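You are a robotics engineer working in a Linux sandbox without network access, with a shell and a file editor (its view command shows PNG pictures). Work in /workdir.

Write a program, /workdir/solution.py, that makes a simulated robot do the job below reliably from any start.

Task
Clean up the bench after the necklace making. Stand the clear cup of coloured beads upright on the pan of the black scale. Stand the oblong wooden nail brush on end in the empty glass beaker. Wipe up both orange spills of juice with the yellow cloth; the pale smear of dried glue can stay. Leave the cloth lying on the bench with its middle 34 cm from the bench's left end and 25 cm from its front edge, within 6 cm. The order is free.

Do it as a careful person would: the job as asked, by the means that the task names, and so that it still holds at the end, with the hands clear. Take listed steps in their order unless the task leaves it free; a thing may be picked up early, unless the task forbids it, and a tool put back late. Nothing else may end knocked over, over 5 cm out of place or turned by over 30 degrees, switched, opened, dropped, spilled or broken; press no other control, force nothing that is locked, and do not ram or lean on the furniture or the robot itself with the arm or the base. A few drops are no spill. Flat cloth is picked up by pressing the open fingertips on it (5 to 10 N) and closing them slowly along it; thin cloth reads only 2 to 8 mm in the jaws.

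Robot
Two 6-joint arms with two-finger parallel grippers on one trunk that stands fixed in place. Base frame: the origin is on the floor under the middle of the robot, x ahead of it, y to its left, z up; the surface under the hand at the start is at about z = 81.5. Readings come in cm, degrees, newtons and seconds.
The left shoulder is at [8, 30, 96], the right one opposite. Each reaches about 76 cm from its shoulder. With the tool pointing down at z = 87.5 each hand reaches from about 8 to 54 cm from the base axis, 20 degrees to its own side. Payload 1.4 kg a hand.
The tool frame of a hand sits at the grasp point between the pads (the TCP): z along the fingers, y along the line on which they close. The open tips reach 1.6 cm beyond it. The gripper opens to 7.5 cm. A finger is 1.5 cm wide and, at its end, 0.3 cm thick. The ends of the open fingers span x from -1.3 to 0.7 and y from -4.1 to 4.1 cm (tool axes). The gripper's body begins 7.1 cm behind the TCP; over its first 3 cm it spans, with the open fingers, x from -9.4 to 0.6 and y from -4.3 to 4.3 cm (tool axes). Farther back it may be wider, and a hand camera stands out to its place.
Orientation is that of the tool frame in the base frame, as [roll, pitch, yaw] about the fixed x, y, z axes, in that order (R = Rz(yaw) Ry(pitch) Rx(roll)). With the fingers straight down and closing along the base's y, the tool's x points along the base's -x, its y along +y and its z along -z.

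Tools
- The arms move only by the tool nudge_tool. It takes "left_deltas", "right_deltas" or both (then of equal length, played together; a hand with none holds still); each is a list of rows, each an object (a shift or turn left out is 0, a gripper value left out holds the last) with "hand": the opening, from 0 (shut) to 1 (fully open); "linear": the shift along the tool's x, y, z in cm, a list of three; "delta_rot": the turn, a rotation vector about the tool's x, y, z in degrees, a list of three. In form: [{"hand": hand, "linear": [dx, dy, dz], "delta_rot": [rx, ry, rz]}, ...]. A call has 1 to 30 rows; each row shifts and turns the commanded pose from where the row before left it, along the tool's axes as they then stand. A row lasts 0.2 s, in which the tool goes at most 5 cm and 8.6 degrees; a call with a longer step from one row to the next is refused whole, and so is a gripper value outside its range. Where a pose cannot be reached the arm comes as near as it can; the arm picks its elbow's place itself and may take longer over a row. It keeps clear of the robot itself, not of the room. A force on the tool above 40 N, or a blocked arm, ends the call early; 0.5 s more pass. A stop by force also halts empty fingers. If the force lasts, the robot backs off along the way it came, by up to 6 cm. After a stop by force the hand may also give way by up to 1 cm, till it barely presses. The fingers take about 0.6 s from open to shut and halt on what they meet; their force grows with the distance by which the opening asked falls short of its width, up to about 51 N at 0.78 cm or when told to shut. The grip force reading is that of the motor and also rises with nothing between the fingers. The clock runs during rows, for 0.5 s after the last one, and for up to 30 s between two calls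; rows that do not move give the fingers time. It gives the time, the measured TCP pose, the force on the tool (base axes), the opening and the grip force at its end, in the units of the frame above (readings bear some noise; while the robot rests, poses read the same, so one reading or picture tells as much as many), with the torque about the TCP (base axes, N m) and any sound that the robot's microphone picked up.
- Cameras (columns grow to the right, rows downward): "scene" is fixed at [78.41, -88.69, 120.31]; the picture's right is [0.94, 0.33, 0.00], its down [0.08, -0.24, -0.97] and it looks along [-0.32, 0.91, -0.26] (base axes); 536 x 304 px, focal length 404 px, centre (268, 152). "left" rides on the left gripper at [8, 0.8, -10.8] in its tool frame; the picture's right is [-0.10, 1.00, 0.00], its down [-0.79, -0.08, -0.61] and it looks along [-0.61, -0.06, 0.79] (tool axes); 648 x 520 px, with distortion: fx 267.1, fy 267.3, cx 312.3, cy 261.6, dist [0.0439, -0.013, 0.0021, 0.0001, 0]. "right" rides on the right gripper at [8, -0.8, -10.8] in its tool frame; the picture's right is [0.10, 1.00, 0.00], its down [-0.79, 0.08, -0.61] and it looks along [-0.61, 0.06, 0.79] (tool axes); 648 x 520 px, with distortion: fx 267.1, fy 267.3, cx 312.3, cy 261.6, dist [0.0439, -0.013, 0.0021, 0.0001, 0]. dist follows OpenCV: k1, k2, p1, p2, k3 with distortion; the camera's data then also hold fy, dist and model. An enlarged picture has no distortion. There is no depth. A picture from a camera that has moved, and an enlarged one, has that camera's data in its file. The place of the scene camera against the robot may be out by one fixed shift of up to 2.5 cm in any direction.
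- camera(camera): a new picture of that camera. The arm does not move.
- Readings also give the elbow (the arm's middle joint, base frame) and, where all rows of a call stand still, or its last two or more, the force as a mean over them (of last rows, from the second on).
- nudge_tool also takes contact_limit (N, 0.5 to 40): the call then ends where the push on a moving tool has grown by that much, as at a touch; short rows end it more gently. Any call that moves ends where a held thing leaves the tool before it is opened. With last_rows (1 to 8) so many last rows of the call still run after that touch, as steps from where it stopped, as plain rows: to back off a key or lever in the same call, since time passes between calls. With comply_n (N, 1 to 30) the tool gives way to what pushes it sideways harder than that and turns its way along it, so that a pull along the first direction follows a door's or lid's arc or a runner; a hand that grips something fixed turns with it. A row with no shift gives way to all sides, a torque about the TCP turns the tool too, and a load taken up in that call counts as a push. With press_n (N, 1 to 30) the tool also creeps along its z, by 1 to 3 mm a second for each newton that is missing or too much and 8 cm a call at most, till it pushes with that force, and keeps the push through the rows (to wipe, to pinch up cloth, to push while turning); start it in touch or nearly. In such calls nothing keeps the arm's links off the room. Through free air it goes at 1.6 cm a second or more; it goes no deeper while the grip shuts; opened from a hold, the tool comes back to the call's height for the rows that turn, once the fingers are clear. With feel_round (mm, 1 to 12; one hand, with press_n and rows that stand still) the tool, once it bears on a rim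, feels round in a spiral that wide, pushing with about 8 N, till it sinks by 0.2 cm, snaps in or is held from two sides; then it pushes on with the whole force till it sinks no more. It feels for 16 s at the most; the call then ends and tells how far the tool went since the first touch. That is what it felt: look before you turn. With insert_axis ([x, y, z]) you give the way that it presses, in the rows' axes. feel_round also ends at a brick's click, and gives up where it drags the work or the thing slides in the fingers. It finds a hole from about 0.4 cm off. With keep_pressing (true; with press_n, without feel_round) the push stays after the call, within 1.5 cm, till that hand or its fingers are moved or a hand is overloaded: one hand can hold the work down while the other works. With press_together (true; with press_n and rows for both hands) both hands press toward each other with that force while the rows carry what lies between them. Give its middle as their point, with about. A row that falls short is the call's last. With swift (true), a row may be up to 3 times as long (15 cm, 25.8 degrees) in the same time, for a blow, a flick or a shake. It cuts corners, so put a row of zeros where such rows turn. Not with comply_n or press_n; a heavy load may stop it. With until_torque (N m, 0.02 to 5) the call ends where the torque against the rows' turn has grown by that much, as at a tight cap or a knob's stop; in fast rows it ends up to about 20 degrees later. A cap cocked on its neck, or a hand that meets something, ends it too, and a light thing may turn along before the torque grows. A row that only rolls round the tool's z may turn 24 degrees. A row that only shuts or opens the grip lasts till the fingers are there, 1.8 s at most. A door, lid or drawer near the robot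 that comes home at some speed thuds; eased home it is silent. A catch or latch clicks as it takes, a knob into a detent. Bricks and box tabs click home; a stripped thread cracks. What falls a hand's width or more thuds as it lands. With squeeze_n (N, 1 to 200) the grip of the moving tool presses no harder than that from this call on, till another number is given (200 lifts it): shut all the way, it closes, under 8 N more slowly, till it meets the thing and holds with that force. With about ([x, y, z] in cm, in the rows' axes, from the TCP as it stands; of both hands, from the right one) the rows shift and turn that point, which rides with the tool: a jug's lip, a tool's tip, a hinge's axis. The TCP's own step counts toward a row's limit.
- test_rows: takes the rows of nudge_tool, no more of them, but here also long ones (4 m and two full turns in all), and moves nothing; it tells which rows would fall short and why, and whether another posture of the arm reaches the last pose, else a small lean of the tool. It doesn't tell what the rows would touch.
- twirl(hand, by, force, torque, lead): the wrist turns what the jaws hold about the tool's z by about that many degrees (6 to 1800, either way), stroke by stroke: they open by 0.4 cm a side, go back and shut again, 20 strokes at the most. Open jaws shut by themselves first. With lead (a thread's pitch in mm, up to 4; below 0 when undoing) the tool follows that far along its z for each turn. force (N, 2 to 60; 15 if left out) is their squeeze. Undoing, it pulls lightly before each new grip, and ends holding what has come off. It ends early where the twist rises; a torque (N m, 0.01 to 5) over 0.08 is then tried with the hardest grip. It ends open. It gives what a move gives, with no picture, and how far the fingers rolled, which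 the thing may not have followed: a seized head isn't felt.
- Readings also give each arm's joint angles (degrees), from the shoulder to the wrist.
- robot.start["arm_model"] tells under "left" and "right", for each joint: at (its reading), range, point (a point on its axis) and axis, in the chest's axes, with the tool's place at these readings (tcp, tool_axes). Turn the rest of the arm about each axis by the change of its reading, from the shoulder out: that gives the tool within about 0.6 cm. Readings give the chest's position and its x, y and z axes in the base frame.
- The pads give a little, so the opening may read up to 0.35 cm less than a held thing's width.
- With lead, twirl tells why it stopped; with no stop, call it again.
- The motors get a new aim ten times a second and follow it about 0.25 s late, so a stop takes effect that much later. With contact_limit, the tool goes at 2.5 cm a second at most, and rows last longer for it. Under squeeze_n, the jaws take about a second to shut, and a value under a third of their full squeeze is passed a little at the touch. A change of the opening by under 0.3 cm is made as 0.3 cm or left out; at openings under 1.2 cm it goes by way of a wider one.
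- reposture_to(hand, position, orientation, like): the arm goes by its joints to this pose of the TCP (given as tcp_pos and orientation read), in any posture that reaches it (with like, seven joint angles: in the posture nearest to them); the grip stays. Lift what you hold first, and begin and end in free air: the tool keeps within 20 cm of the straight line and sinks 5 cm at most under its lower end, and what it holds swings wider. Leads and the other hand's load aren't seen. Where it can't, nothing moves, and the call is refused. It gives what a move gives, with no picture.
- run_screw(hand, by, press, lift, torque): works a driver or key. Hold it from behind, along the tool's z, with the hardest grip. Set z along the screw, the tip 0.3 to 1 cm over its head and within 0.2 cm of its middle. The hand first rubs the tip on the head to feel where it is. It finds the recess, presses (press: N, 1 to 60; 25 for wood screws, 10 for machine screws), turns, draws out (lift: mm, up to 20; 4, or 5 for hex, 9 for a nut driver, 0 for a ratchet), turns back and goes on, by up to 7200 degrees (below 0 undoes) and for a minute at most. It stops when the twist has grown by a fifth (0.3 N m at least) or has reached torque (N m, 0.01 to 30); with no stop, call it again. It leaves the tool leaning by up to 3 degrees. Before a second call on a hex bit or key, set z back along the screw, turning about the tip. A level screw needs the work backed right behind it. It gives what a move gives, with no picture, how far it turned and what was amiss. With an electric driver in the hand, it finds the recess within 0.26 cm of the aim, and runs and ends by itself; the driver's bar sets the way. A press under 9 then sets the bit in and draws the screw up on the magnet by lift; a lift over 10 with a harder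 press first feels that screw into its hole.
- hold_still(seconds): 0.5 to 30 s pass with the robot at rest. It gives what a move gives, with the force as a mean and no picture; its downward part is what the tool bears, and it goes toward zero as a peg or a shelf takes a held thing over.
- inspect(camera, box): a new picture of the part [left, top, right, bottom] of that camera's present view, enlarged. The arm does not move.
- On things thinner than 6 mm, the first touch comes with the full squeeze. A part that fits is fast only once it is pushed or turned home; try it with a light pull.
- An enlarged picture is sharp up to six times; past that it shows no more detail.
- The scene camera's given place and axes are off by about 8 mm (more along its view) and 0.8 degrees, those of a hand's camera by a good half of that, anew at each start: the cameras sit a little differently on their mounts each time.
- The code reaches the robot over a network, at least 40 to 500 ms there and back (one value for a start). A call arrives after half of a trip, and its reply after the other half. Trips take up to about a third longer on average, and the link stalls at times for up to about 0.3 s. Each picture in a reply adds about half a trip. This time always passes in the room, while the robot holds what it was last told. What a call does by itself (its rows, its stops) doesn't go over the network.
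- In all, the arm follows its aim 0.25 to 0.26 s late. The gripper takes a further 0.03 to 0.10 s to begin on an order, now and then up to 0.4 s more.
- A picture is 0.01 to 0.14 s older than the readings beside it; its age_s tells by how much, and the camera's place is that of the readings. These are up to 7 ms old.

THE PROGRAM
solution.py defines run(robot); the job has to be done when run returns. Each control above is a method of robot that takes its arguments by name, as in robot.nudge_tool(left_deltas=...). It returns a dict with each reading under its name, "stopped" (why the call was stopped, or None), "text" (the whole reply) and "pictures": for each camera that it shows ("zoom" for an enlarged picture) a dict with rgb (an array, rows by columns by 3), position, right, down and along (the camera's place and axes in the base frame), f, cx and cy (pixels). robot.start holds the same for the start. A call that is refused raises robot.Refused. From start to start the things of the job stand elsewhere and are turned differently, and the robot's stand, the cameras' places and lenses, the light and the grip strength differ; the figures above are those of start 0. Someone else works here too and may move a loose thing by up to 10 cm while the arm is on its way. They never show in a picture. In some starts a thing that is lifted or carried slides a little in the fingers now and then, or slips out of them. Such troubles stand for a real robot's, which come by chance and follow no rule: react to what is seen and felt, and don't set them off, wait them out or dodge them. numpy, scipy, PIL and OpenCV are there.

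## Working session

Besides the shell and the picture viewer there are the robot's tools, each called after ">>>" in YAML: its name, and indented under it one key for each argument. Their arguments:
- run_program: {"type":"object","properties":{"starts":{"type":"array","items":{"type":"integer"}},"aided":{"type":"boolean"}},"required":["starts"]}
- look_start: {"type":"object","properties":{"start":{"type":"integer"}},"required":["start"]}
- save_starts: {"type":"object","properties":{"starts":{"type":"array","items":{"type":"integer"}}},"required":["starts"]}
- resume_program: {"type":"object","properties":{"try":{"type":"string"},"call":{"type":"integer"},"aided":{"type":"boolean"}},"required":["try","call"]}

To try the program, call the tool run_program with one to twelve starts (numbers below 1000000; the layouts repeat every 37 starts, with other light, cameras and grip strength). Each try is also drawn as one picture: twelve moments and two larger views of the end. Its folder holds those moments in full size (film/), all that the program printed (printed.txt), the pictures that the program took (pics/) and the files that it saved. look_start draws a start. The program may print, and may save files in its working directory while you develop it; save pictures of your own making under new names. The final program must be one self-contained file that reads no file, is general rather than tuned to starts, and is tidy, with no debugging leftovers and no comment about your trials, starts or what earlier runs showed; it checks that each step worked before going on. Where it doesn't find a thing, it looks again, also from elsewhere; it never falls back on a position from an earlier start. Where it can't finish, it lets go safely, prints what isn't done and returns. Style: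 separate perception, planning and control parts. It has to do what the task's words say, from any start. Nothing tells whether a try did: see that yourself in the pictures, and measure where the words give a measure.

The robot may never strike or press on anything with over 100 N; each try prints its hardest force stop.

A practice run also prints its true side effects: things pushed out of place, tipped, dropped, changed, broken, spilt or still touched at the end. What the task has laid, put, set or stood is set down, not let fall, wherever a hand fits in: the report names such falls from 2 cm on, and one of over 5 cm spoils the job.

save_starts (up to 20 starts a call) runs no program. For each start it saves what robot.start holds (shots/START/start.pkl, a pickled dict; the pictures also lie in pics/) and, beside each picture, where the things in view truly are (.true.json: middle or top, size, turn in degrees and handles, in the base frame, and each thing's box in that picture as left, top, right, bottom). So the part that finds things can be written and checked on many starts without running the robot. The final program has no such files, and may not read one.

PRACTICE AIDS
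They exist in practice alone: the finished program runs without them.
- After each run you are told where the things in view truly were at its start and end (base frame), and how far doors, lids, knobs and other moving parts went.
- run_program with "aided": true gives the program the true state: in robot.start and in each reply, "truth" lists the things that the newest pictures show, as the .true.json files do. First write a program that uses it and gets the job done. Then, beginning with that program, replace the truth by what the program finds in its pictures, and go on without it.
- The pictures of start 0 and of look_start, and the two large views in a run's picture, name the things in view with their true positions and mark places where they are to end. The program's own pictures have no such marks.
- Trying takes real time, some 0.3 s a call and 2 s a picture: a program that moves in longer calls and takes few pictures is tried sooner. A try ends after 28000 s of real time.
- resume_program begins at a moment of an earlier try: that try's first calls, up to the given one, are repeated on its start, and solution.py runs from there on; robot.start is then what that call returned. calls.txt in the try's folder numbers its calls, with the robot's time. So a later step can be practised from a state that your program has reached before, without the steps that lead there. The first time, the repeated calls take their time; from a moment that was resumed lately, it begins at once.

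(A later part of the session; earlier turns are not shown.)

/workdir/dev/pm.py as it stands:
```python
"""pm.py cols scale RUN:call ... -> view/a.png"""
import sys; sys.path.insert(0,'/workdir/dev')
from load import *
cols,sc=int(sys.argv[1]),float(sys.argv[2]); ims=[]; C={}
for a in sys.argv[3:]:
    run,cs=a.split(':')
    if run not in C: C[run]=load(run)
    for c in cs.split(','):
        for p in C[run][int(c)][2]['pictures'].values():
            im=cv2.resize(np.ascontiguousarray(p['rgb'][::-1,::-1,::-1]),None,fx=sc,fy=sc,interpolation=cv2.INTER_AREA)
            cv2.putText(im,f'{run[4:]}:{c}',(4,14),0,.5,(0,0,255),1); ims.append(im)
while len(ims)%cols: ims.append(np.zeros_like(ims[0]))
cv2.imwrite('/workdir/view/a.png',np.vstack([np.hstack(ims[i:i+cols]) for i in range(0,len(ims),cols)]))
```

>>> run_program:
  starts: [5124,4029,5116,7433,7410,7418,7415,7422,7430,7401,7423,7406]

```text
start 5124: the program ran to its end; ended at 313 s after 165 calls; force stops 0; side effects: none; picture: runs/031_start5124/film.png
truly, at the start (base frame, cm): bead cup middle [42.5, -35.2, 85.8], turned -109.0 degrees; kitchen scale pan top [61.8, -33.0, 83.3], turned -90.0 degrees; nail brush middle [48.2, 14.9, 83.2], turned 88.0 degrees; lab beaker middle [38.9, -22.0, 86.2], turned 29.0 degrees; cleaning cloth middle [56.2, -4.2, 81.6], its own corners [[43.9, 8.4, 81.6], [43.5, -15.5, 81.7], [67.7, -16.2, 81.6], [68.1, 7.7, 81.6]], 100% lying open; index card middle [32.0, 17.0, 81.6], turned -90.0 degrees; rubber stamp middle [53.0, 20.0, 85.4], turned -90.0 degrees; plywood offcut middle [52.0, -44.0, 81.8], turned -40.0 degrees; kitchen scale tare button middle [51.4, -38.5, 83.4], slid to -0.0 (shut 0.0, open 0.2); ink pad middle [70.0, 16.0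, 82.3], turned -90.0 degrees; rechargeable battery middle [56.0, -80.2, 82.6], turned 0.0 degrees; battery tray middle [56.0, -84.0, 82.4], turned -90.0 degrees; rechargeable battery middle [56.0, -84.2, 82.6], turned 0.0 degrees; battery charger middle [66.0, -55.0, 82.9], turned -90.0 degrees; kitchen scale middle [60.0, -33.0, 82.4], turned -90.0 degrees; rechargeable battery middle [56.0, -88.2, 82.6], turned 0.0 degrees
truly, at the end (base frame, cm): bead cup middle [60.8, -33.0, 87.6], turned -116.0 degrees; kitchen scale pan top [61.8, -33.0, 83.3], turned -90.0 degrees; nail brush middle [38.9, -22.1, 86.7], turned 7.0 degrees; lab beaker middle [39.0, -21.9, 86.2], turned 30.0 degrees; cleaning cloth middle [44.9, -2.2, 82.4], its own corners [[41.0, -1.4, 82.1], [38.1, -5.6, 81.6], [47.0, -11.3, 81.6], [44.5, 10.3, 81.6]], 32% lying open; long workbench top [56.0, -55.0, 81.5], turned -90.0 degrees; plywood offcut middle [52.0, -44.0, 81.8], turned -40.0 degrees; kitchen scale tare button middle [51.4, -38.5, 83.4], slid to -0.0 (shut 0.0, open 0.2); index card middle [32.0, 17.0, 81.6], turned -90.0 degrees
truly, parts that move: kitchen scale tare button slides from 0 (shut) to 2 (open) mm: -0 at the start, -0 to -0 on the way, -0 at the end; left spring contact slides from 0 (shut) to 4 (open) mm: -0 at the start, -0 to -0 on the way, -0 at the end; right spring contact slides from 0 (shut) to 4 (open) mm: -0 at the start, -0 to -0 on the way, -0 at the end; charger switch turns from -12 (shut) to 12 (open) degrees: -12 at the start, -12 to -12 on the way, -12 at the end; tester spring contact slides from 0 (shut) to 4 (open) mm: -0 at the start, -0 to -0 on the way, -0 at the end; test key slides from 0 (shut) to 2 (open) mm: -0 at the start, -0 to -0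 on the way, -0 at the end

start 4029: the program ran to its end; ended at 283 s after 153 calls; force stops 0; side effects: none; picture: runs/031_start4029/film.png
truly, at the start (base frame, cm): bead cup middle [41.4, -17.1, 85.8], turned 20.0 degrees; kitchen scale pan top [61.8, -23.0, 83.3], turned -90.0 degrees; nail brush middle [46.8, 30.0, 83.2], turned -70.0 degrees; lab beaker middle [24.0, -19.4, 86.2], turned -82.0 degrees; cleaning cloth middle [56.2, 5.8, 81.6], its own corners [[43.9, 18.4, 81.6], [43.5, -5.5, 81.7], [67.7, -6.2, 81.6], [68.1, 17.7, 81.6]], 100% lying open; long workbench top [56.0, -45.0, 81.5], turned -90.0 degrees; index card middle [32.0, 27.0, 81.6], turned -90.0 degrees; kitchen scale tare button middle [51.4, -28.5, 83.4], slid to -0.0 (shut 0.0, open 0.2); rubber stamp middle [53.0, 30.0, 85.4], turned -90.0 degrees; plywood offcut middle [52.0, -34.0, 81.8], turned -40.0 degrees; kitchen scale middle [60.0, -23.0, 82.4], turned -90.0 degrees; ink pad middle [70.0, 26.0, 82.3], turned -90.0 degrees; battery charger middle [66.0, -45.0, 82.9], turned -90.0 degrees; charger switch middle [69.5, -47.7, 84.6], turned to -12.0 degrees (shut -12.0, open 12.0); battery tester middle [57.0, -60.0, 82.9], turned -98.0 degrees; test key middle [59.2, -60.3, 84.4], slid to -0.0 (shut 0.0, open 0.2)
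truly, at the end (base frame, cm): bead cup middle [59.5, -22.6, 87.6], turned -13.0 degrees; kitchen scale pan top [61.8, -23.0, 83.3], turned -90.0 degrees; nail brush middle [24.3, -19.9, 86.6], turned 93.0 degrees; lab beaker middle [24.0, -19.4, 86.2], turned -82.0 degrees; cleaning cloth middle [45.6, 6.9, 82.3], its own corners [[39.6, 9.0, 81.6], [39.1, 3.9, 82.4], [46.9, -4.2, 81.6], [51.9, 17.7, 81.6]], 41% lying open; long workbench top [56.0, -45.0, 81.5], turned -90.0 degrees; index card middle [32.0, 27.0, 81.6], turned -90.0 degrees; plywood offcut middle [52.0, -34.0, 81.8], turned -40.0 degrees; kitchen scale tare button middle [51.4, -28.5, 83.4], slid to -0.0 (shut 0.0, open 0.2); battery tester middle [57.0, -60.0, 82.9], turned -98.0 degrees; rubber stamp middle [53.0, 30.0, 85.4], turned -90.0 degrees; test key middle [59.2, -60.3, 84.4], slid to -0.0 (shut 0.0, open 0.2); rechargeable battery middle [56.0, -70.2, 82.6], turned 0.0 degrees
truly, parts that move: kitchen scale tare button slides from 0 (shut) to 2 (open) mm: -0 at the start, -0 to -0 on the way, -0 at the end; charger switch turns from -12 (shut) to 12 (open) degrees: -12 at the start, -12 to -12 on the way, -12 at the end; test key slides from 0 (shut) to 2 (open) mm: -0 at the start, -0 to -0 on the way, -0 at the end; tester spring contact slides from 0 (shut) to 4 (open) mm: -0 at the start, -0 to -0 on the way, -0 at the end; left spring contact slides from 0 (shut) to 4 (open) mm: -0 at the start, -0 to -0 on the way, -0 at the end; right spring contact slides from 0 (shut) to 4 (open) mm: -0 at the start, -0 to -0 on the way, -0 at the end; tools drawer slides from 0 (shut) to 350 (open) mm: 0 at the start, 0 to 0 on the way, 0 at the end

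start 5116: the program ran to its end; ended at 407 s after 212 calls; force stops 0; side effects: none; picture: runs/031_start5116/film.png
truly, at the start (base frame, cm): bead cup middle [36.0, -39.2, 85.8], turned -159.0 degrees; kitchen scale pan top [61.8, -38.0, 83.3], turned -90.0 degrees; nail brush middle [43.7, 8.1, 83.2], turned -40.0 degrees; lab beaker middle [23.6, -21.3, 86.2], turned -75.0 degrees; cleaning cloth middle [56.2, -9.2, 81.6], its own corners [[43.9, 3.4, 81.6], [43.5, -20.5, 81.7], [67.7, -21.2, 81.6], [68.1, 2.7, 81.6]], 100% lying open; long workbench top [56.0, -60.0, 81.5], turned -90.0 degrees; kitchen scale tare button middle [51.4, -43.5, 83.4], slid to -0.0 (shut 0.0, open 0.2); rubber stamp middle [53.0, 15.0, 85.4], turned -90.0 degrees; index card middle [32.0, 12.0, 81.6], turned -90.0 degrees; kitchen scale middle [60.0, -38.0, 82.4], turned -90.0 degrees; plywood offcut middle [52.0, -49.0, 81.8], turned -40.0 degrees; plywood offcut middle [73.0, -27.0, 81.8], turned -110.0 degrees; ink pad middle [70.0, 11.0, 82.3], turned -90.0 degrees; left spring contact middle [61.1, -58.2, 84.1], slid to -0.0 (shut 0.0, open 0.4); right spring contact middle [61.1, -61.8, 84.1], slid to -0.0 (shut 0.0, open 0.4); tools drawer middle [36.2, -7.0, 55.4], slid to 0.0 (shut 0.0, open 35.0)
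truly, at the end (base frame, cm): bead cup middle [61.2, -37.6, 87.6], turned 178.0 degrees; kitchen scale pan top [61.8, -38.0, 83.3], turned -90.0 degrees; lab beaker middle [23.4, -21.3, 86.2], turned -78.0 degrees; cleaning cloth middle [44.0, -11.0, 82.6], its own corners [[41.9, -12.9, 85.4], [40.7, -14.5, 83.7], [51.6, -15.4, 81.6], [34.3, -5.6, 81.6]], 27% lying open; long workbench top [56.0, -60.0, 81.5], turned -90.0 degrees; kitchen scale tare button middle [51.4, -43.5, 83.4], slid to -0.0 (shut 0.0, open 0.2); plywood offcut middle [52.0, -49.0, 81.8], turned -40.0 degrees
truly, parts that move: kitchen scale tare button slides from 0 (shut) to 2 (open) mm: -0 at the start, -0 to -0 on the way, -0 at the end; left spring contact slides from 0 (shut) to 4 (open) mm: -0 at the start, -0 to -0 on the way, -0 at the end; right spring contact slides from 0 (shut) to 4 (open) mm: -0 at the start, -0 to -0 on the way, -0 at the end; tools drawer slides from 0 (shut) to 350 (open) mm: 0 at the start, 0 to 0 on the way, 0 at the end; charger switch turns from -12 (shut) to 12 (open) degrees: -12 at the start, -12 to -12 on the way, -12 at the end; tester spring contact slides from 0 (shut) to 4 (open) mm: -0 at the start, -0 to -0 on the way, -0 at the end; test key slides from 0 (shut) to 2 (open) mm: -0 at the start, -0 to -0 on the way, -0 at the end

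start 7433: the program ran to its end; ended at 389 s after 189 calls; force stops 0; side effects: none; picture: runs/031_start7433/film.png
truly, at the start (base frame, cm): bead cup middle [41.4, -17.1, 85.8], turned 20.0 degrees; kitchen scale pan top [61.8, -23.0, 83.3], turned -90.0 degrees; nail brush middle [46.8, 30.0, 83.2], turned -70.0 degrees; lab beaker middle [24.0, -19.4, 86.2], turned -82.0 degrees; cleaning cloth middle [56.2, 5.8, 81.6], its own corners [[43.9, 18.4, 81.6], [43.5, -5.5, 81.7], [67.7, -6.2, 81.6], [68.1, 17.7, 81.6]], 100% lying open; index card middle [32.0, 27.0, 81.6], turned -90.0 degrees; kitchen scale tare button middle [51.4, -28.5, 83.4], slid to -0.0 (shut 0.0, open 0.2); rubber stamp middle [53.0, 30.0, 85.4], turned -90.0 degrees; plywood offcut middle [52.0, -34.0, 81.8], turned -40.0 degrees; kitchen scale middle [60.0, -23.0, 82.4], turned -90.0 degrees; left spring contact middle [61.1, -43.2, 84.1], slid to -0.0 (shut 0.0, open 0.4); ink pad middle [70.0, 26.0, 82.3], turned -90.0 degrees; battery charger middle [66.0, -45.0, 82.9], turned -90.0 degrees; battery tester middle [57.0, -60.0, 82.9], turned -98.0 degrees; test key middle [59.2, -60.3, 84.4], slid to -0.0 (shut 0.0, open 0.2); plywood offcut middle [73.0, -12.0, 81.8], turned -110.0 degrees
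truly, at the end (base frame, cm): bead cup middle [59.5, -22.5, 87.6], turned -16.0 degrees; kitchen scale pan top [61.8, -23.0, 83.3], turned -90.0 degrees; nail brush middle [24.2, -19.2, 86.6], turned 106.0 degrees; lab beaker middle [24.1, -19.3, 86.2], turned -79.0 degrees; cleaning cloth middle [45.9, 7.4, 82.3], its own corners [[42.3, 11.8, 81.6], [40.1, 8.4, 82.4], [42.5, -1.5, 81.6], [47.9, 15.8, 81.6]], 29% lying open; index card middle [32.0, 27.0, 81.6], turned -90.0 degrees; plywood offcut middle [52.0, -34.0, 81.8], turned -40.0 degrees; battery tester middle [57.0, -60.0, 82.9], turned -98.0 degrees; kitchen scale tare button middle [51.4, -28.5, 83.4], slid to -0.0 (shut 0.0, open 0.2); rubber stamp middle [53.0, 30.0, 85.4], turned -90.0 degrees; test key middle [59.2, -60.3, 84.4], slid to -0.0 (shut 0.0, open 0.2); rechargeable battery middle [56.0, -70.2, 82.6], turned 0.0 degrees; left spring contact middle [61.1, -43.2, 84.1], slid to -0.0 (shut 0.0, open 0.4)
truly, parts that move: kitchen scale tare button slides from 0 (shut) to 2 (open) mm: -0 at the start, -0 to -0 on the way, -0 at the end; left spring contact slides from 0 (shut) to 4 (open) mm: -0 at the start, -0 to -0 on the way, -0 at the end; test key slides from 0 (shut) to 2 (open) mm: -0 at the start, -0 to -0 on the way, -0 at the end; right spring contact slides from 0 (shut) to 4 (open) mm: -0 at the start, -0 to -0 on the way, -0 at the end; charger switch turns from -12 (shut) to 12 (open) degrees: -12 at the start, -12 to -12 on the way, -12 at the end; tester spring contact slides from 0 (shut) to 4 (open) mm: -0 at the start, -0 to -0 on the way, -0 at the end; tools drawer slides from 0 (shut) to 350 (open) mm: 0 at the start, 0 to 0 on the way, 0 at the end

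start 7410: the program ran to its end; ended at 351 s after 166 calls; force stops 0; side effects: none; picture: runs/031_start7410/film.png
truly, at the start (base frame, cm): bead cup middle [36.0, -39.2, 85.8], turned -159.0 degrees; kitchen scale pan top [61.8, -38.0, 83.3], turned -90.0 degrees; nail brush middle [43.7, 8.1, 83.2], turned -40.0 degrees; lab beaker middle [23.6, -21.3, 86.2], turned -75.0 degrees; cleaning cloth middle [56.2, -9.2, 81.6], its own corners [[43.9, 3.4, 81.6], [43.5, -20.5, 81.7], [67.7, -21.2, 81.6], [68.1, 2.7, 81.6]], 100% lying open; long workbench top [56.0, -60.0, 81.5], turned -90.0 degrees; kitchen scale tare button middle [51.4, -43.5, 83.4], slid to -0.0 (shut 0.0, open 0.2); rubber stamp middle [53.0, 15.0, 85.4], turned -90.0 degrees; index card middle [32.0, 12.0, 81.6], turned -90.0 degrees; kitchen scale middle [60.0, -38.0, 82.4], turned -90.0 degrees; plywood offcut middle [52.0, -49.0, 81.8], turned -40.0 degrees; plywood offcut middle [73.0, -27.0, 81.8], turned -110.0 degrees; ink pad middle [70.0, 11.0, 82.3], turned -90.0 degrees; left spring contact middle [61.1, -58.2, 84.1], slid to -0.0 (shut 0.0, open 0.4); right spring contact middle [61.1, -61.8, 84.1], slid to -0.0 (shut 0.0, open 0.4); battery charger middle [66.0, -60.0, 82.9], turned -90.0 degrees
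truly, at the end (base frame, cm): bead cup middle [61.1, -37.5, 87.6], turned 179.0 degrees; kitchen scale pan top [61.8, -38.0, 83.3], turned -90.0 degrees; nail brush middle [23.3, -21.1, 86.6], turned -90.0 degrees; lab beaker middle [23.4, -21.2, 86.2], turned -78.0 degrees; cleaning cloth middle [45.0, -6.7, 82.3], its own corners [[39.2, -7.4, 83.1], [39.0, -9.2, 82.0], [47.8, -16.8, 81.6], [48.6, 5.4, 81.6]], 38% lying open; long workbench top [56.0, -60.0, 81.5], turned -90.0 degrees; kitchen scale tare button middle [51.4, -43.5, 83.4], slid to -0.0 (shut 0.0, open 0.2); plywood offcut middle [52.0, -49.0, 81.8], turned -40.0 degrees; index card middle [32.0, 12.0, 81.6], turned -90.0 degrees
truly, parts that move: kitchen scale tare button slides from 0 (shut) to 2 (open) mm: -0 at the start, -0 to -0 on the way, -0 at the end; left spring contact slides from 0 (shut) to 4 (open) mm: -0 at the start, -0 to -0 on the way, -0 at the end; right spring contact slides from 0 (shut) to 4 (open) mm: -0 at the start, -0 to -0 on the way, -0 at the end; charger switch turns from -12 (shut) to 12 (open) degrees: -12 at the start, -12 to -12 on the way, -12 at the end; tester spring contact slides from 0 (shut) to 4 (open) mm: -0 at the start, -0 to -0 on the way, -0 at the end; test key slides from 0 (shut) to 2 (open) mm: -0 at the start, -0 to -0 on the way, -0 at the end

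start 7418: the program ran to its end; ended at 433 s after 207 calls; force stops 0; side effects: none; picture: runs/031_start7418/film.png
truly, at the start (base frame, cm): bead cup middle [42.5, -35.2, 85.8], turned -109.0 degrees; kitchen scale pan top [61.8, -33.0, 83.3], turned -90.0 degrees; nail brush middle [48.2, 14.9, 83.2], turned 88.0 degrees; lab beaker middle [38.9, -22.0, 86.2], turned 29.0 degrees; cleaning cloth middle [56.2, -4.2, 81.6], its own corners [[43.9, 8.4, 81.6], [43.5, -15.5, 81.7], [67.7, -16.2, 81.6], [68.1, 7.7, 81.6]], 100% lying open; long workbench top [56.0, -55.0, 81.5], turned -90.0 degrees; index card middle [32.0, 17.0, 81.6], turned -90.0 degrees; rubber stamp middle [53.0, 20.0, 85.4], turned -90.0 degrees; plywood offcut middle [52.0, -44.0, 81.8], turned -40.0 degrees; kitchen scale tare button middle [51.4, -38.5, 83.4], slid to -0.0 (shut 0.0, open 0.2); ink pad middle [70.0, 16.0, 82.3], turned -90.0 degrees; battery tray middle [56.0, -84.0, 82.4], turned -90.0 degrees; rechargeable battery middle [56.0, -84.2, 82.6], turned 0.0 degrees; kitchen scale middle [60.0, -33.0, 82.4], turned -90.0 degrees; rechargeable battery middle [56.0, -88.2, 82.6], turned 0.0 degrees
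truly, at the end (base frame, cm): bead cup middle [59.4, -33.5, 87.6], turned -72.0 degrees; kitchen scale pan top [61.8, -33.0, 83.3], turned -90.0 degrees; nail brush middle [39.4, -21.9, 86.6], turned -54.0 degrees; lab beaker middle [38.9, -21.9, 86.2], turned 30.0 degrees; cleaning cloth middle [44.4, -3.6, 82.5], its own corners [[41.8, -6.1, 82.0], [45.7, -5.2, 82.6], [51.0, -8.0, 81.6], [33.0, 2.9, 82.0]], 27% lying open; long workbench top [56.0, -55.0, 81.5], turned -90.0 degrees; plywood offcut middle [52.0, -44.0, 81.8], turned -40.0 degrees; kitchen scale tare button middle [51.4, -38.5, 83.4], slid to -0.0 (shut 0.0, open 0.2); index card middle [32.0, 17.0, 81.6], turned -90.0 degrees; battery tester middle [57.0, -70.0, 82.9], turned -98.0 degrees
truly, parts that move: kitchen scale tare button slides from 0 (shut) to 2 (open) mm: -0 at the start, -0 to -0 on the way, -0 at the end; left spring contact slides from 0 (shut) to 4 (open) mm: -0 at the start, -0 to -0 on the way, -0 at the end; right spring contact slides from 0 (shut) to 4 (open) mm: -0 at the start, -0 to -0 on the way, -0 at the end; charger switch turns from -12 (shut) to 12 (open) degrees: -12 at the start, -12 to -12 on the way, -12 at the end; tester spring contact slides from 0 (shut) to 4 (open) mm: -0 at the start, -0 to -0 on the way, -0 at the end; test key slides from 0 (shut) to 2 (open) mm: -0 at the start, -0 to -0 on the way, -0 at the end

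start 7415: the program ran to its end; ended at 336 s after 159 calls; force stops 0; side effects: none; picture: runs/031_start7415/film.png
truly, at the start (base frame, cm): bead cup middle [42.8, -35.1, 85.8], turned -179.0 degrees; kitchen scale pan top [61.8, -33.0, 83.3], turned -90.0 degrees; nail brush middle [43.1, 23.2, 83.2], turned 144.0 degrees; lab beaker middle [23.6, -18.3, 86.2], turned 64.0 degrees; cleaning cloth middle [56.2, -4.2, 81.6], its own corners [[43.9, 8.4, 81.6], [43.5, -15.5, 81.7], [67.7, -16.2, 81.6], [68.1, 7.7, 81.6]], 100% lying open; index card middle [32.0, 17.0, 81.6], turned -90.0 degrees; rubber stamp middle [53.0, 20.0, 85.4], turned -90.0 degrees; plywood offcut middle [52.0, -44.0, 81.8], turned -40.0 degrees; kitchen scale tare button middle [51.4, -38.5, 83.4], slid to -0.0 (shut 0.0, open 0.2); ink pad middle [70.0, 16.0, 82.3], turned -90.0 degrees; rechargeable battery middle [56.0, -80.2, 82.6], turned 0.0 degrees; battery tray middle [56.0, -84.0, 82.4], turned -90.0 degrees; rechargeable battery middle [56.0, -84.2, 82.6], turned 0.0 degrees; battery charger middle [66.0, -55.0, 82.9], turned -90.0 degrees; kitchen scale middle [60.0, -33.0, 82.4], turned -90.0 degrees; rechargeable battery middle [56.0, -88.2, 82.6], turned 0.0 degrees
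truly, at the end (base frame, cm): bead cup middle [60.5, -32.7, 87.6], turned 164.0 degrees; kitchen scale pan top [61.8, -33.0, 83.3], turned -90.0 degrees; nail brush middle [23.6, -17.9, 86.6], turned -87.0 degrees; lab beaker middle [23.6, -18.3, 86.2], turned 64.0 degrees; cleaning cloth middle [45.8, -2.7, 82.2], its own corners [[41.4, 2.0, 82.3], [38.7, -2.0, 81.9], [48.6, -12.9, 81.6], [53.4, 4.1, 81.6]], 35% lying open; long workbench top [56.0, -55.0, 81.5], turned -90.0 degrees; plywood offcut middle [52.0, -44.0, 81.8], turned -40.0 degrees; kitchen scale tare button middle [51.4, -38.5, 83.4], slid to -0.0 (shut 0.0, open 0.2); index card middle [32.0, 17.0, 81.6], turned -90.0 degrees
truly, parts that move: kitchen scale tare button slides from 0 (shut) to 2 (open) mm: -0 at the start, -0 to -0 on the way, -0 at the end; tester spring contact slides from 0 (shut) to 4 (open) mm: -0 at the start, -0 to -0 on the way, -0 at the end; left spring contact slides from 0 (shut) to 4 (open) mm: -0 at the start, -0 to -0 on the way, -0 at the end; right spring contact slides from 0 (shut) to 4 (open) mm: -0 at the start, -0 to -0 on the way, -0 at the end; charger switch turns from -12 (shut) to 12 (open) degrees: -12 at the start, -12 to -12 on the way, -12 at the end; test key slides from 0 (shut) to 2 (open) mm: -0 at the start, -0 to -0 on the way, -0 at the end

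start 7422: the program ran to its end; ended at 323 s after 176 calls; force stops 0; side effects: none; picture: runs/031_start7422/film.png
truly, at the start (base frame, cm): bead cup middle [42.6, -17.6, 85.8], turned -96.0 degrees; kitchen scale pan top [61.8, -23.0, 83.3], turned -90.0 degrees; nail brush middle [46.1, 27.5, 83.2], turned 107.0 degrees; lab beaker middle [23.9, -17.1, 86.2], turned -133.0 degrees; cleaning cloth middle [56.2, 5.8, 81.6], its own corners [[43.9, 18.4, 81.6], [43.5, -5.5, 81.7], [67.7, -6.2, 81.6], [68.1, 17.7, 81.6]], 100% lying open; index card middle [32.0, 27.0, 81.6], turned -90.0 degrees; kitchen scale tare button middle [51.4, -28.5, 83.4], slid to -0.0 (shut 0.0, open 0.2); rubber stamp middle [53.0, 30.0, 85.4], turned -90.0 degrees; plywood offcut middle [52.0, -34.0, 81.8], turned -40.0 degrees; kitchen scale middle [60.0, -23.0, 82.4], turned -90.0 degrees; ink pad middle [70.0, 26.0, 82.3], turned -90.0 degrees; battery charger middle [66.0, -45.0, 82.9], turned -90.0 degrees; battery tester middle [57.0, -60.0, 82.9], turned -98.0 degrees; test key middle [59.2, -60.3, 84.4], slid to -0.0 (shut 0.0, open 0.2); plywood offcut middle [73.0, -12.0, 81.8], turned -110.0 degrees
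truly, at the end (base frame, cm): bead cup middle [59.5, -22.8, 87.6], turned -127.0 degrees; kitchen scale pan top [61.8, -23.0, 83.3], turned -90.0 degrees; cleaning cloth middle [46.5, 5.1, 82.6], its own corners [[43.4, 8.3, 83.4], [40.8, 5.5, 82.3], [44.6, -2.6, 81.6], [52.0, 10.7, 81.6]], 22% lying open; long workbench top [56.0, -45.0, 81.5], turned -90.0 degrees; index card middle [32.0, 27.0, 81.6], turned -90.0 degrees; tester spring contact middle [52.1, -59.3, 84.1], slid to -0.0 (shut 0.0, open 0.4); plywood offcut middle [52.0, -34.0, 81.8], turned -40.0 degrees; battery tester middle [57.0, -60.0, 82.9], turned -98.0 degrees; rubber stamp middle [53.0, 30.0, 85.4], turned -90.0 degrees; kitchen scale tare button middle [51.4, -28.5, 83.4], slid to -0.0 (shut 0.0, open 0.2); test key middle [59.2, -60.3, 84.4], slid to -0.0 (shut 0.0, open 0.2); rechargeable battery middle [56.0, -70.2, 82.6], turned 0.0 degrees
truly, parts that move: kitchen scale tare button slides from 0 (shut) to 2 (open) mm: -0 at the start, -0 to -0 on the way, -0 at the end; test key slides from 0 (shut) to 2 (open) mm: -0 at the start, -0 to -0 on the way, -0 at the end; right spring contact slides from 0 (shut) to 4 (open) mm: -0 at the start, -0 to -0 on the way, -0 at the end; left spring contact slides from 0 (shut) to 4 (open) mm: -0 at the start, -0 to -0 on the way, -0 at the end; charger switch turns from -12 (shut) to 12 (open) degrees: -12 at the start, -12 to -12 on the way, -12 at the end; tester spring contact slides from 0 (shut) to 4 (open) mm: -0 at the start, -0 to -0 on the way, -0 at the end

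start 7430: the program ran to its end; ended at 362 s after 187 calls; force stops 0; side effects: none; picture: runs/031_start7430/film.png
truly, at the start (base frame, cm): bead cup middle [42.7, -19.1, 85.8], turned -8.0 degrees; kitchen scale pan top [61.8, -23.0, 83.3], turned -90.0 degrees; nail brush middle [43.6, 28.9, 83.2], turned -16.0 degrees; lab beaker middle [24.4, -17.2, 86.2], turned 62.0 degrees; cleaning cloth middle [56.2, 5.8, 81.6], its own corners [[43.9, 18.4, 81.6], [43.5, -5.5, 81.7], [67.7, -6.2, 81.6], [68.1, 17.7, 81.6]], 100% lying open; index card middle [32.0, 27.0, 81.6], turned -90.0 degrees; kitchen scale tare button middle [51.4, -28.5, 83.4], slid to -0.0 (shut 0.0, open 0.2); rubber stamp middle [53.0, 30.0, 85.4], turned -90.0 degrees; plywood offcut middle [52.0, -34.0, 81.8], turned -40.0 degrees; kitchen scale middle [60.0, -23.0, 82.4], turned -90.0 degrees; ink pad middle [70.0, 26.0, 82.3], turned -90.0 degrees; battery tester middle [57.0, -60.0, 82.9], turned -98.0 degrees; test key middle [59.2, -60.3, 84.4], slid to -0.0 (shut 0.0, open 0.2); plywood offcut middle [73.0, -12.0, 81.8], turned -110.0 degrees; controller board middle [71.0, -56.0, 82.0], turned -70.0 degrees
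truly, at the end (base frame, cm): bead cup middle [61.1, -22.7, 87.6], turned -40.0 degrees; kitchen scale pan top [61.8, -23.0, 83.3], turned -90.0 degrees; nail brush middle [25.0, -16.7, 86.6], turned 107.0 degrees; lab beaker middle [24.4, -17.2, 86.2], turned 62.0 degrees; cleaning cloth middle [45.1, 9.1, 82.4], its own corners [[43.7, 5.3, 83.7], [46.1, 3.1, 82.9], [52.5, 7.7, 81.6], [36.0, 16.0, 81.6]], 25% lying open; index card middle [32.0, 27.0, 81.6], turned -90.0 degrees; tester spring contact middle [52.1, -59.3, 84.1], slid to -0.0 (shut 0.0, open 0.4); plywood offcut middle [52.0, -34.0, 81.8], turned -40.0 degrees; battery tester middle [57.0, -60.0, 82.9], turned -98.0 degrees; rubber stamp middle [53.0, 30.0, 85.4], turned -90.0 degrees; test key middle [59.2, -60.3, 84.4], slid to -0.0 (shut 0.0, open 0.2); kitchen scale tare button middle [51.4, -28.5, 83.4], slid to -0.0 (shut 0.0, open 0.2); rechargeable battery middle [56.0, -70.2, 82.6], turned 0.0 degrees
truly, parts that move: kitchen scale tare button slides from 0 (shut) to 2 (open) mm: -0 at the start, -0 to -0 on the way, -0 at the end; test key slides from 0 (shut) to 2 (open) mm: -0 at the start, -0 to -0 on the way, -0 at the end; right spring contact slides from 0 (shut) to 4 (open) mm: -0 at the start, -0 to -0 on the way, -0 at the end; left spring contact slides from 0 (shut) to 4 (open) mm: -0 at the start, -0 to -0 on the way, -0 at the end; charger switch turns from -12 (shut) to 12 (open) degrees: -12 at the start, -12 to -12 on the way, -12 at the end; tester spring contact slides from 0 (shut) to 4 (open) mm: -0 at the start, -0 to -0 on the way, -0 at the end

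start 7401: the program ran to its end; ended at 353 s after 207 calls; force stops 0; side effects: none; picture: runs/031_start7401/film.png
truly, at the start (base frame, cm): bead cup middle [40.9, 15.2, 85.8], turned -125.0 degrees; kitchen scale pan top [61.8, 7.0, 83.3], turned -90.0 degrees; nail brush middle [45.9, 55.5, 83.2], turned 55.0 degrees; lab beaker middle [24.6, 16.5, 86.2], turned -31.0 degrees; cleaning cloth middle [56.2, 35.8, 81.6], its own corners [[43.9, 48.4, 81.6], [43.5, 24.5, 81.7], [67.7, 23.8, 81.6], [68.1, 47.7, 81.6]], 100% lying open; tester spring contact middle [52.1, -29.3, 84.1], slid to -0.0 (shut 0.0, open 0.4); battery tester middle [57.0, -30.0, 82.9], turned -98.0 degrees; battery tray middle [56.0, -44.0, 82.4], turned -90.0 degrees; rechargeable battery middle [56.0, -48.2, 82.6], turned 0.0 degrees; left spring contact middle [61.1, -13.2, 84.1], slid to -0.0 (shut 0.0, open 0.4); index card middle [32.0, 57.0, 81.6], turned -90.0 degrees; plywood offcut middle [52.0, -4.0, 81.8], turned -40.0 degrees; battery charger middle [66.0, -15.0, 82.9], turned -90.0 degrees; kitchen scale tare button middle [51.4, 1.5, 83.4], slid to -0.0 (shut 0.0, open 0.2); kitchen scale middle [60.0, 7.0, 82.4], turned -90.0 degrees; failed print middle [61.0, -53.0, 82.3], turned -90.0 degrees
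truly, at the end (base frame, cm): bead cup middle [60.9, 7.4, 87.6], turned -106.0 degrees; kitchen scale pan top [61.8, 7.0, 83.3], turned -90.0 degrees; nail brush middle [24.8, 16.5, 86.6], turned 94.0 degrees; lab beaker middle [24.6, 16.5, 86.2], turned -31.0 degrees; cleaning cloth middle [45.9, 38.6, 82.4], its own corners [[42.2, 42.1, 81.9], [39.3, 35.0, 81.6], [50.0, 31.5, 81.6], [49.6, 47.3, 81.6]], 28% lying open; long workbench top [56.0, -15.0, 81.5], turned -90.0 degrees; index card middle [32.0, 57.0, 81.6], turned -90.0 degrees; cross screwdriver middle [50.0, -63.0, 83.0], turned -84.0 degrees; rubber stamp middle [53.0, 60.0, 85.4], turned -90.0 degrees; battery tray middle [56.0, -44.0, 82.4], turned -90.0 degrees; tester spring contact middle [52.1, -29.3, 84.1], slid to -0.0 (shut 0.0, open 0.4); failed print middle [61.0, -53.0, 82.3], turned -90.0 degrees
truly, parts that move: tester spring contact slides from 0 (shut) to 4 (open) mm: -0 at the start, -0 to -0 on the way, -0 at the end; left spring contact slides from 0 (shut) to 4 (open) mm: -0 at the start, -0 to -0 on the way, -0 at the end; kitchen scale tare button slides from 0 (shut) to 2 (open) mm: -0 at the start, -0 to -0 on the way, -0 at the end; charger switch turns from -12 (shut) to 12 (open) degrees: -12 at the start, -12 to -12 on the way, -12 at the end; test key slides from 0 (shut) to 2 (open) mm: -0 at the start, -0 to -0 on the way, -0 at the end; right spring contact slides from 0 (shut) to 4 (open) mm: -0 at the start, -0 to -0 on the way, -0 at the end

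start 7423: the program ran to its end; ended at 360 s after 193 calls; force stops 0; side effects: none; picture: runs/031_start7423/film.png
truly, at the start (base frame, cm): bead cup middle [41.1, 1.8, 85.8], turned -106.0 degrees; kitchen scale pan top [66.8, 2.0, 83.3], turned -90.0 degrees; nail brush middle [45.2, 51.7, 83.2], turned 53.0 degrees; lab beaker middle [30.7, 15.0, 86.2], turned 98.0 degrees; cleaning cloth middle [61.2, 30.8, 81.6], its own corners [[48.9, 43.4, 81.6], [48.5, 19.5, 81.7], [72.7, 18.8, 81.6], [73.1, 42.7, 81.6]], 100% lying open; long workbench top [61.0, -20.0, 81.5], turned -90.0 degrees; tester spring contact middle [57.1, -34.3, 84.1], slid to -0.0 (shut 0.0, open 0.4); index card middle [37.0, 52.0, 81.6], turned -90.0 degrees; battery tester middle [62.0, -35.0, 82.9], turned -98.0 degrees; plywood offcut middle [57.0, -9.0, 81.8], turned -40.0 degrees; right spring contact middle [66.1, -21.8, 84.1], slid to -0.0 (shut 0.0, open 0.4); left spring contact middle [66.1, -18.2, 84.1], slid to -0.0 (shut 0.0, open 0.4); battery tray middle [61.0, -49.0, 82.4], turned -90.0 degrees; rubber stamp middle [58.0, 55.0, 85.4], turned -90.0 degrees; kitchen scale tare button middle [56.4, -3.5, 83.4], slid to -0.0 (shut 0.0, open 0.2); rechargeable battery middle [61.0, -53.2, 82.6], turned 0.0 degrees
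truly, at the end (base frame, cm): bead cup middle [63.9, 1.1, 87.6], turned -160.0 degrees; kitchen scale pan top [66.8, 2.0, 83.3], turned -90.0 degrees; nail brush middle [31.1, 15.5, 86.6], turned 119.0 degrees; lab beaker middle [30.7, 15.0, 86.2], turned 98.0 degrees; cleaning cloth middle [49.6, 31.2, 82.4], its own corners [[44.5, 30.0, 83.5], [45.9, 27.0, 82.0], [56.5, 26.7, 81.6], [45.0, 39.6, 81.6]], 23% lying open; long workbench top [61.0, -20.0, 81.5], turned -90.0 degrees; index card middle [37.0, 52.0, 81.6], turned -90.0 degrees; rubber stamp middle [58.0, 55.0, 85.4], turned -90.0 degrees; cross screwdriver middle [55.0, -68.0, 83.0], turned -84.0 degrees; rechargeable battery middle [61.0, -49.2, 82.6], turned 0.0 degrees; rechargeable battery middle [61.0, -53.2, 82.6], turned 0.0 degrees; battery tray middle [61.0, -49.0, 82.4], turned -90.0 degrees
truly, parts that move: tester spring contact slides from 0 (shut) to 4 (open) mm: -0 at the start, -0 to -0 on the way, -0 at the end; right spring contact slides from 0 (shut) to 4 (open) mm: -0 at the start, -0 to -0 on the way, -0 at the end; left spring contact slides from 0 (shut) to 4 (open) mm: -0 at the start, -0 to -0 on the way, -0 at the end; kitchen scale tare button slides from 0 (shut) to 2 (open) mm: -0 at the start, -0 to -0 on the way, -0 at the end; test key slides from 0 (shut) to 2 (open) mm: -0 at the start, -0 to -0 on the way, -0 at the end; charger switch turns from -12 (shut) to 12 (open) degrees: -12 at the start, -12 to -12 on the way, -12 at the end

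start 7406: the program ran to its end; ended at 271 s after 148 calls; force stops 0; side effects: none; picture: runs/031_start7406/film.png
truly, at the start (base frame, cm): bead cup middle [42.4, -25.8, 85.8], turned -94.0 degrees; kitchen scale pan top [61.8, -23.0, 83.3], turned -90.0 degrees; nail brush middle [45.4, 30.4, 83.2], turned 86.0 degrees; lab beaker middle [28.8, -19.7, 86.2], turned 88.0 degrees; cleaning cloth middle [56.2, 5.8, 81.6], its own corners [[43.9, 18.4, 81.6], [43.5, -5.5, 81.7], [67.7, -6.2, 81.6], [68.1, 17.7, 81.6]], 100% lying open; index card middle [32.0, 27.0, 81.6], turned -90.0 degrees; rubber stamp middle [53.0, 30.0, 85.4], turned -90.0 degrees; kitchen scale tare button middle [51.4, -28.5, 83.4], slid to -0.0 (shut 0.0, open 0.2); plywood offcut middle [52.0, -34.0, 81.8], turned -40.0 degrees; ink pad middle [70.0, 26.0, 82.3], turned -90.0 degrees; kitchen scale middle [60.0, -23.0, 82.4], turned -90.0 degrees; tester spring contact middle [52.1, -59.3, 84.1], slid to -0.0 (shut 0.0, open 0.4); battery charger middle [66.0, -45.0, 82.9], turned -90.0 degrees; battery tester middle [57.0, -60.0, 82.9], turned -98.0 degrees; test key middle [59.2, -60.3, 84.4], slid to -0.0 (shut 0.0, open 0.2)
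truly, at the end (base frame, cm): bead cup middle [60.7, -22.6, 87.6], turned -126.0 degrees; kitchen scale pan top [61.8, -23.0, 83.3], turned -90.0 degrees; nail brush middle [28.9, -19.1, 86.6], turned -67.0 degrees; lab beaker middle [28.8, -19.6, 86.2], turned 88.0 degrees; cleaning cloth middle [45.1, 6.9, 82.5], its own corners [[42.3, 8.0, 81.9], [39.6, 3.2, 82.4], [47.5, -0.6, 81.6], [50.1, 15.6, 81.7]], 26% lying open; index card middle [32.0, 27.0, 81.6], turned -90.0 degrees; plywood offcut middle [52.0, -34.0, 81.8], turned -40.0 degrees; rubber stamp middle [53.0, 30.0, 85.4], turned -90.0 degrees; battery tester middle [57.0, -60.0, 82.9], turned -98.0 degrees; kitchen scale tare button middle [51.4, -28.5, 83.4], slid to -0.0 (shut 0.0, open 0.2); test key middle [59.2, -60.3, 84.4], slid to -0.0 (shut 0.0, open 0.2); rechargeable battery middle [56.0, -70.2, 82.6], turned 0.0 degrees
truly, parts that move: kitchen scale tare button slides from 0 (shut) to 2 (open) mm: -0 at the start, -0 to -0 on the way, -0 at the end; tester spring contact slides from 0 (shut) to 4 (open) mm: -0 at the start, -0 to -0 on the way, -0 at the end; test key slides from 0 (shut) to 2 (open) mm: -0 at the start, -0 to -0 on the way, -0 at the end; left spring contact slides from 0 (shut) to 4 (open) mm: -0 at the start, -0 to -0 on the way, -0 at the end; right spring contact slides from 0 (shut) to 4 (open) mm: -0 at the start, -0 to -0 on the way, -0 at the end; charger switch turns from -12 (shut) to 12 (open) degrees: -12 at the start, -12 to -12 on the way, -12 at the end
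```

```bash
cd /workdir; for d in runs/031_*; do echo "== $d"; grep -h "Looking again\|Planning anew\|Not done\|rim share\|juice \|Traceback\|push\|beaker \[.* 1$\|not seen" $d/out.txt | cut -c1-130; done; python3 dev/endv.py $(cd runs; ls -d 031_*)
```

```text
== runs/031_start4029
[72 134s] beaker [ 25.52 -19.53  92.13] 1
[76 140s] rim share 0.9220291 True
[91 165s] juice 43.6 [34.43  8.66 81.5 ] cloth area 558
[115 228s] juice 0.27 [34.83  4.34 81.5 ] cloth area 212
== runs/031_start5116
[83 148s] beaker [ 23.7  -21.62  91.95] 1
[89 156s] rim share 0.95097464 True
[103 184s] juice 43.94 [34.51 -6.35 81.5 ] cloth area 557
[130 260s] juice 0.58 [ 31.99 -11.07  81.5 ] cloth area 194
[156 326s] juice 0.0  cloth area 158
[176 361s] juice 0.0  cloth area 140
== runs/031_start5124
[84 152s] beaker [ 40.8  -20.75  91.88] 1
[86 155s] beaker [ 41.13 -20.49  91.87] 1
[90 160s] rim share 0.7065729 True
[104 192s] juice 42.77 [34.2  -0.67 81.5 ] cloth area 554
[129 262s] juice 0.0  cloth area 191
== runs/031_start7401
[61 105s] brush not seen 1
[61 105s] Looking again: the brush is out of sight.
[133 228s] beaker [25.15 16.64 91.21] 1
[136 232s] rim share 0.8795591 True
[148 252s] juice 42.68 [33.97 39.15 81.5 ] cloth area 559
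[171 309s] juice 0.0  cloth area 159
== runs/031_start7406
[70 124s] beaker [ 30.05 -19.21  91.7 ] 1
[76 132s] rim share 0.9967685 True
[88 153s] juice 43.11 [34.54  8.76 81.5 ] cloth area 559
[112 223s] juice 0.0  cloth area 159
== runs/031_start7410
[86 181s] beaker [ 23.56 -21.6   91.96] 1
[90 188s] rim share 0.8711295 True
[104 220s] juice 43.52 [34.38 -6.3  81.5 ] cloth area 546
[129 291s] juice 0.0  cloth area 203
== runs/031_start7415
[78 156s] beaker [ 24.32 -18.2   91.64] 1
[81 161s] rim share 0.8751727 True
[96 199s] juice 43.54 [34.26 -1.59 81.5 ] cloth area 560
[122 280s] juice 0.14 [33.72  7.52 81.5 ] cloth area 190
== runs/031_start7418
[85 155s] beaker [ 39.95 -21.41  91.95] 1
[88 159s] rim share 0.9172691 True
[103 195s] juice 42.86 [34.55 -1.68 81.5 ] cloth area 556
[128 271s] juice 0.58 [36.72 -9.41 81.5 ] cloth area 175
[149 327s] juice 0.0  cloth area 139
[171 387s] juice 0.0  cloth area 158
== runs/031_start7422
[68 119s] beaker [ 24.41 -17.45  91.58] 1
[73 126s] rim share 0.93767107 True
[75 129s] beaker [ 24.5  -17.27  91.6 ] 1
[77 131s] beaker [ 24.31 -17.48  91.51] 1
[80 136s] rim share 0.93148375 True
[92 155s] juice 43.49 [34.25  8.42 81.5 ] cloth area 565
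[115 213s] juice 5.89 [33.12 14.07 81.5 ] cloth area 162
[138 274s] juice 0.0  cloth area 127
== runs/031_start7423
[77 145s] beaker [31.06 15.52 91.19] 1
[82 152s] rim share 1.0 True
[94 171s] juice 43.56 [39.09 34.13 81.5 ] cloth area 556
[118 230s] juice 0.67 [38.95 28.52 81.5 ] cloth area 159
[138 279s] juice 0.16 [35.14 30.6  81.5 ] cloth area 140
[157 315s] juice 0.16 [35.1 30.6 81.5] cloth area 129
== runs/031_start7430
[86 163s] beaker [ 24.61 -17.33  91.7 ] 1
[90 169s] rim share 0.9438296 True
[102 190s] juice 44.01 [34.08  8.34 81.5 ] cloth area 561
[128 258s] juice 0.38 [33.17  1.81 81.5 ] cloth area 152
[149 309s] juice 0.0  cloth area 145
== runs/031_start7433
[68 120s] beaker [ 25.87 -19.31  92.  ] 1
[70 122s] beaker [ 25.95 -19.51  91.75] 1
[74 128s] rim share 0.98382795 True
[86 148s] juice 42.59 [34.66  8.94 81.5 ] cloth area 559
[110 214s] juice 2.92 [34.1  13.96 81.5 ] cloth area 193
[136 305s] juice 0.0  cloth area 158
[153 342s] juice 0.0  cloth area 158
```

View /workdir/view/a.png

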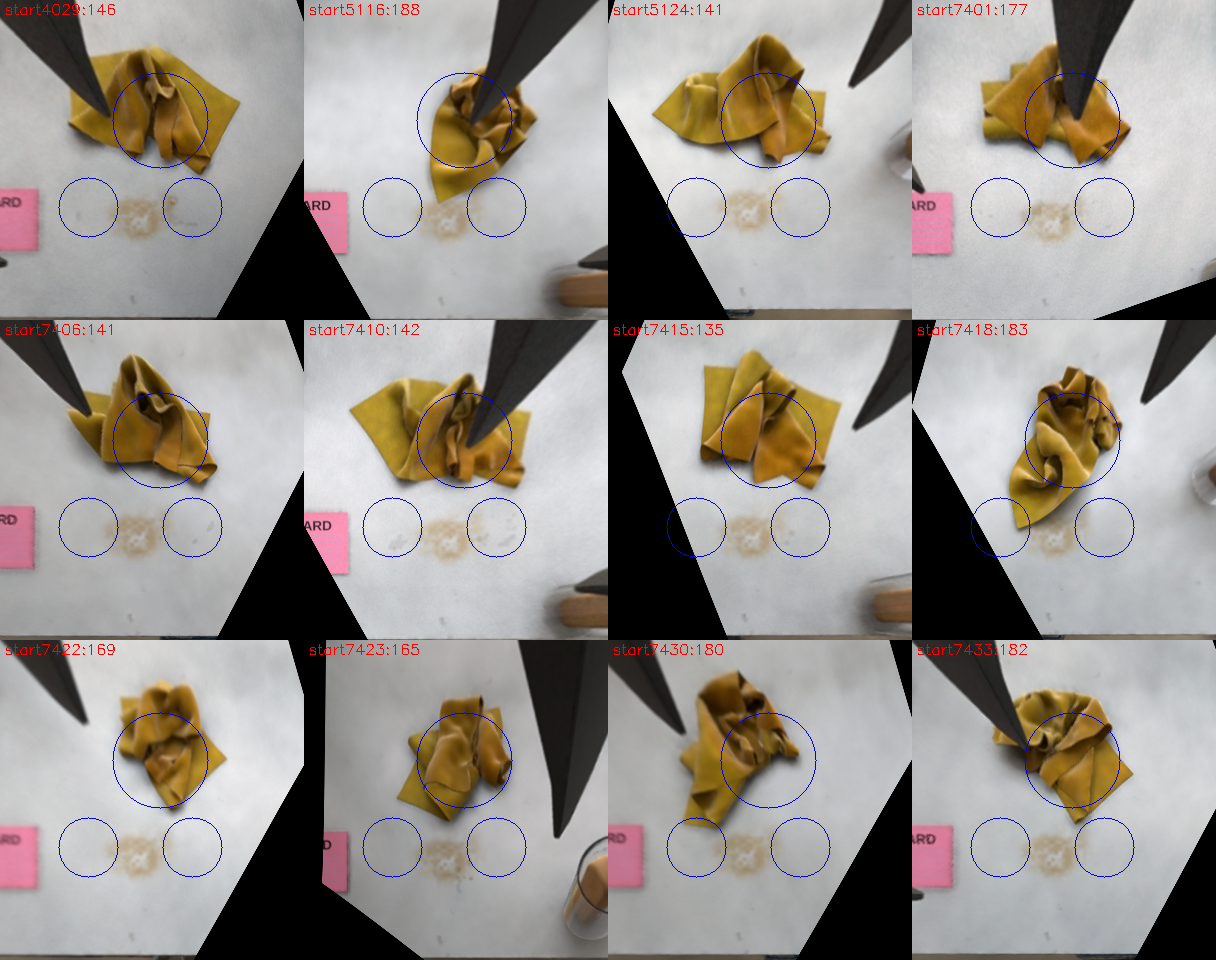

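```bash
cd /workdir && grep -n "brush" runs/031_start7401/out.txt | cut -c1-170 | head -8; grep -h "survey" runs/031_start5116/out.txt runs/031_start7422/out.txt | cut -c1-80; grep -h released runs/031_start5116/out.txt runs/031_start7422/out.txt; for r in 5116 7422; do awk -v c=$(grep released runs/031_start$r/out.txt | sed 's/\[\([0-9]*\).*/\1/') '$1>c && /camera/{print $1; exit}' runs/031_start$r/calls.txt; done > /tmp/c.txt; python3 dev/pm.py 3 0.75 031_start7401:61 031_start5116:$(sed -n 1p /tmp/c.txt) 031_start7422:$(sed -n 2p /tmp/c.txt)
```

```text
7:[36 47s] survey: in beaker False brush (array([45.66, 55.74, 83.2 ]), array([0.59, 0.81, 0.  ]), array([0., 0., 1.])) stamp [52.9 60.4 81.5] card [31.94 57.61 81.5 ]
13:[58 102s] brush [45.33 56.16 83.2 ] 1
14:[61 105s] brush not seen 1
15:[61 105s] Looking again: the brush is out of sight.
20:[98 152s] survey: in beaker False brush (array([44.73, 62.31, 83.2 ]), array([0.57, 0.82, 0.  ]), array([0., 0., 1.])) stamp [53.1 60.3 81.5] card [31.94 57.61 81.5 ]
21:[103 172s] brush [44.4  62.93 83.2 ] 1
22:[106 176s] brush [44.28 63.2  83.2 ] 1
23:[108 180s] brush grip 3.52 44.6
[36 47s] survey: in beaker False brush (array([43.55,  8.22, 83.2 ]), array([-0.
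[212 406s] survey: in beaker True brush None stamp [53.3 15.3 81.5] card [31.99 
[36 48s] survey: in beaker False brush (array([46.13, 27.57, 83.2 ]), array([-0.
[176 323s] survey: in beaker True brush None stamp [53.4 30.  81.5] card [32.24 
[95 168s] released [ 23.73 -21.14  92.36]
[86 148s] released [ 24.24 -17.07  91.92]
```

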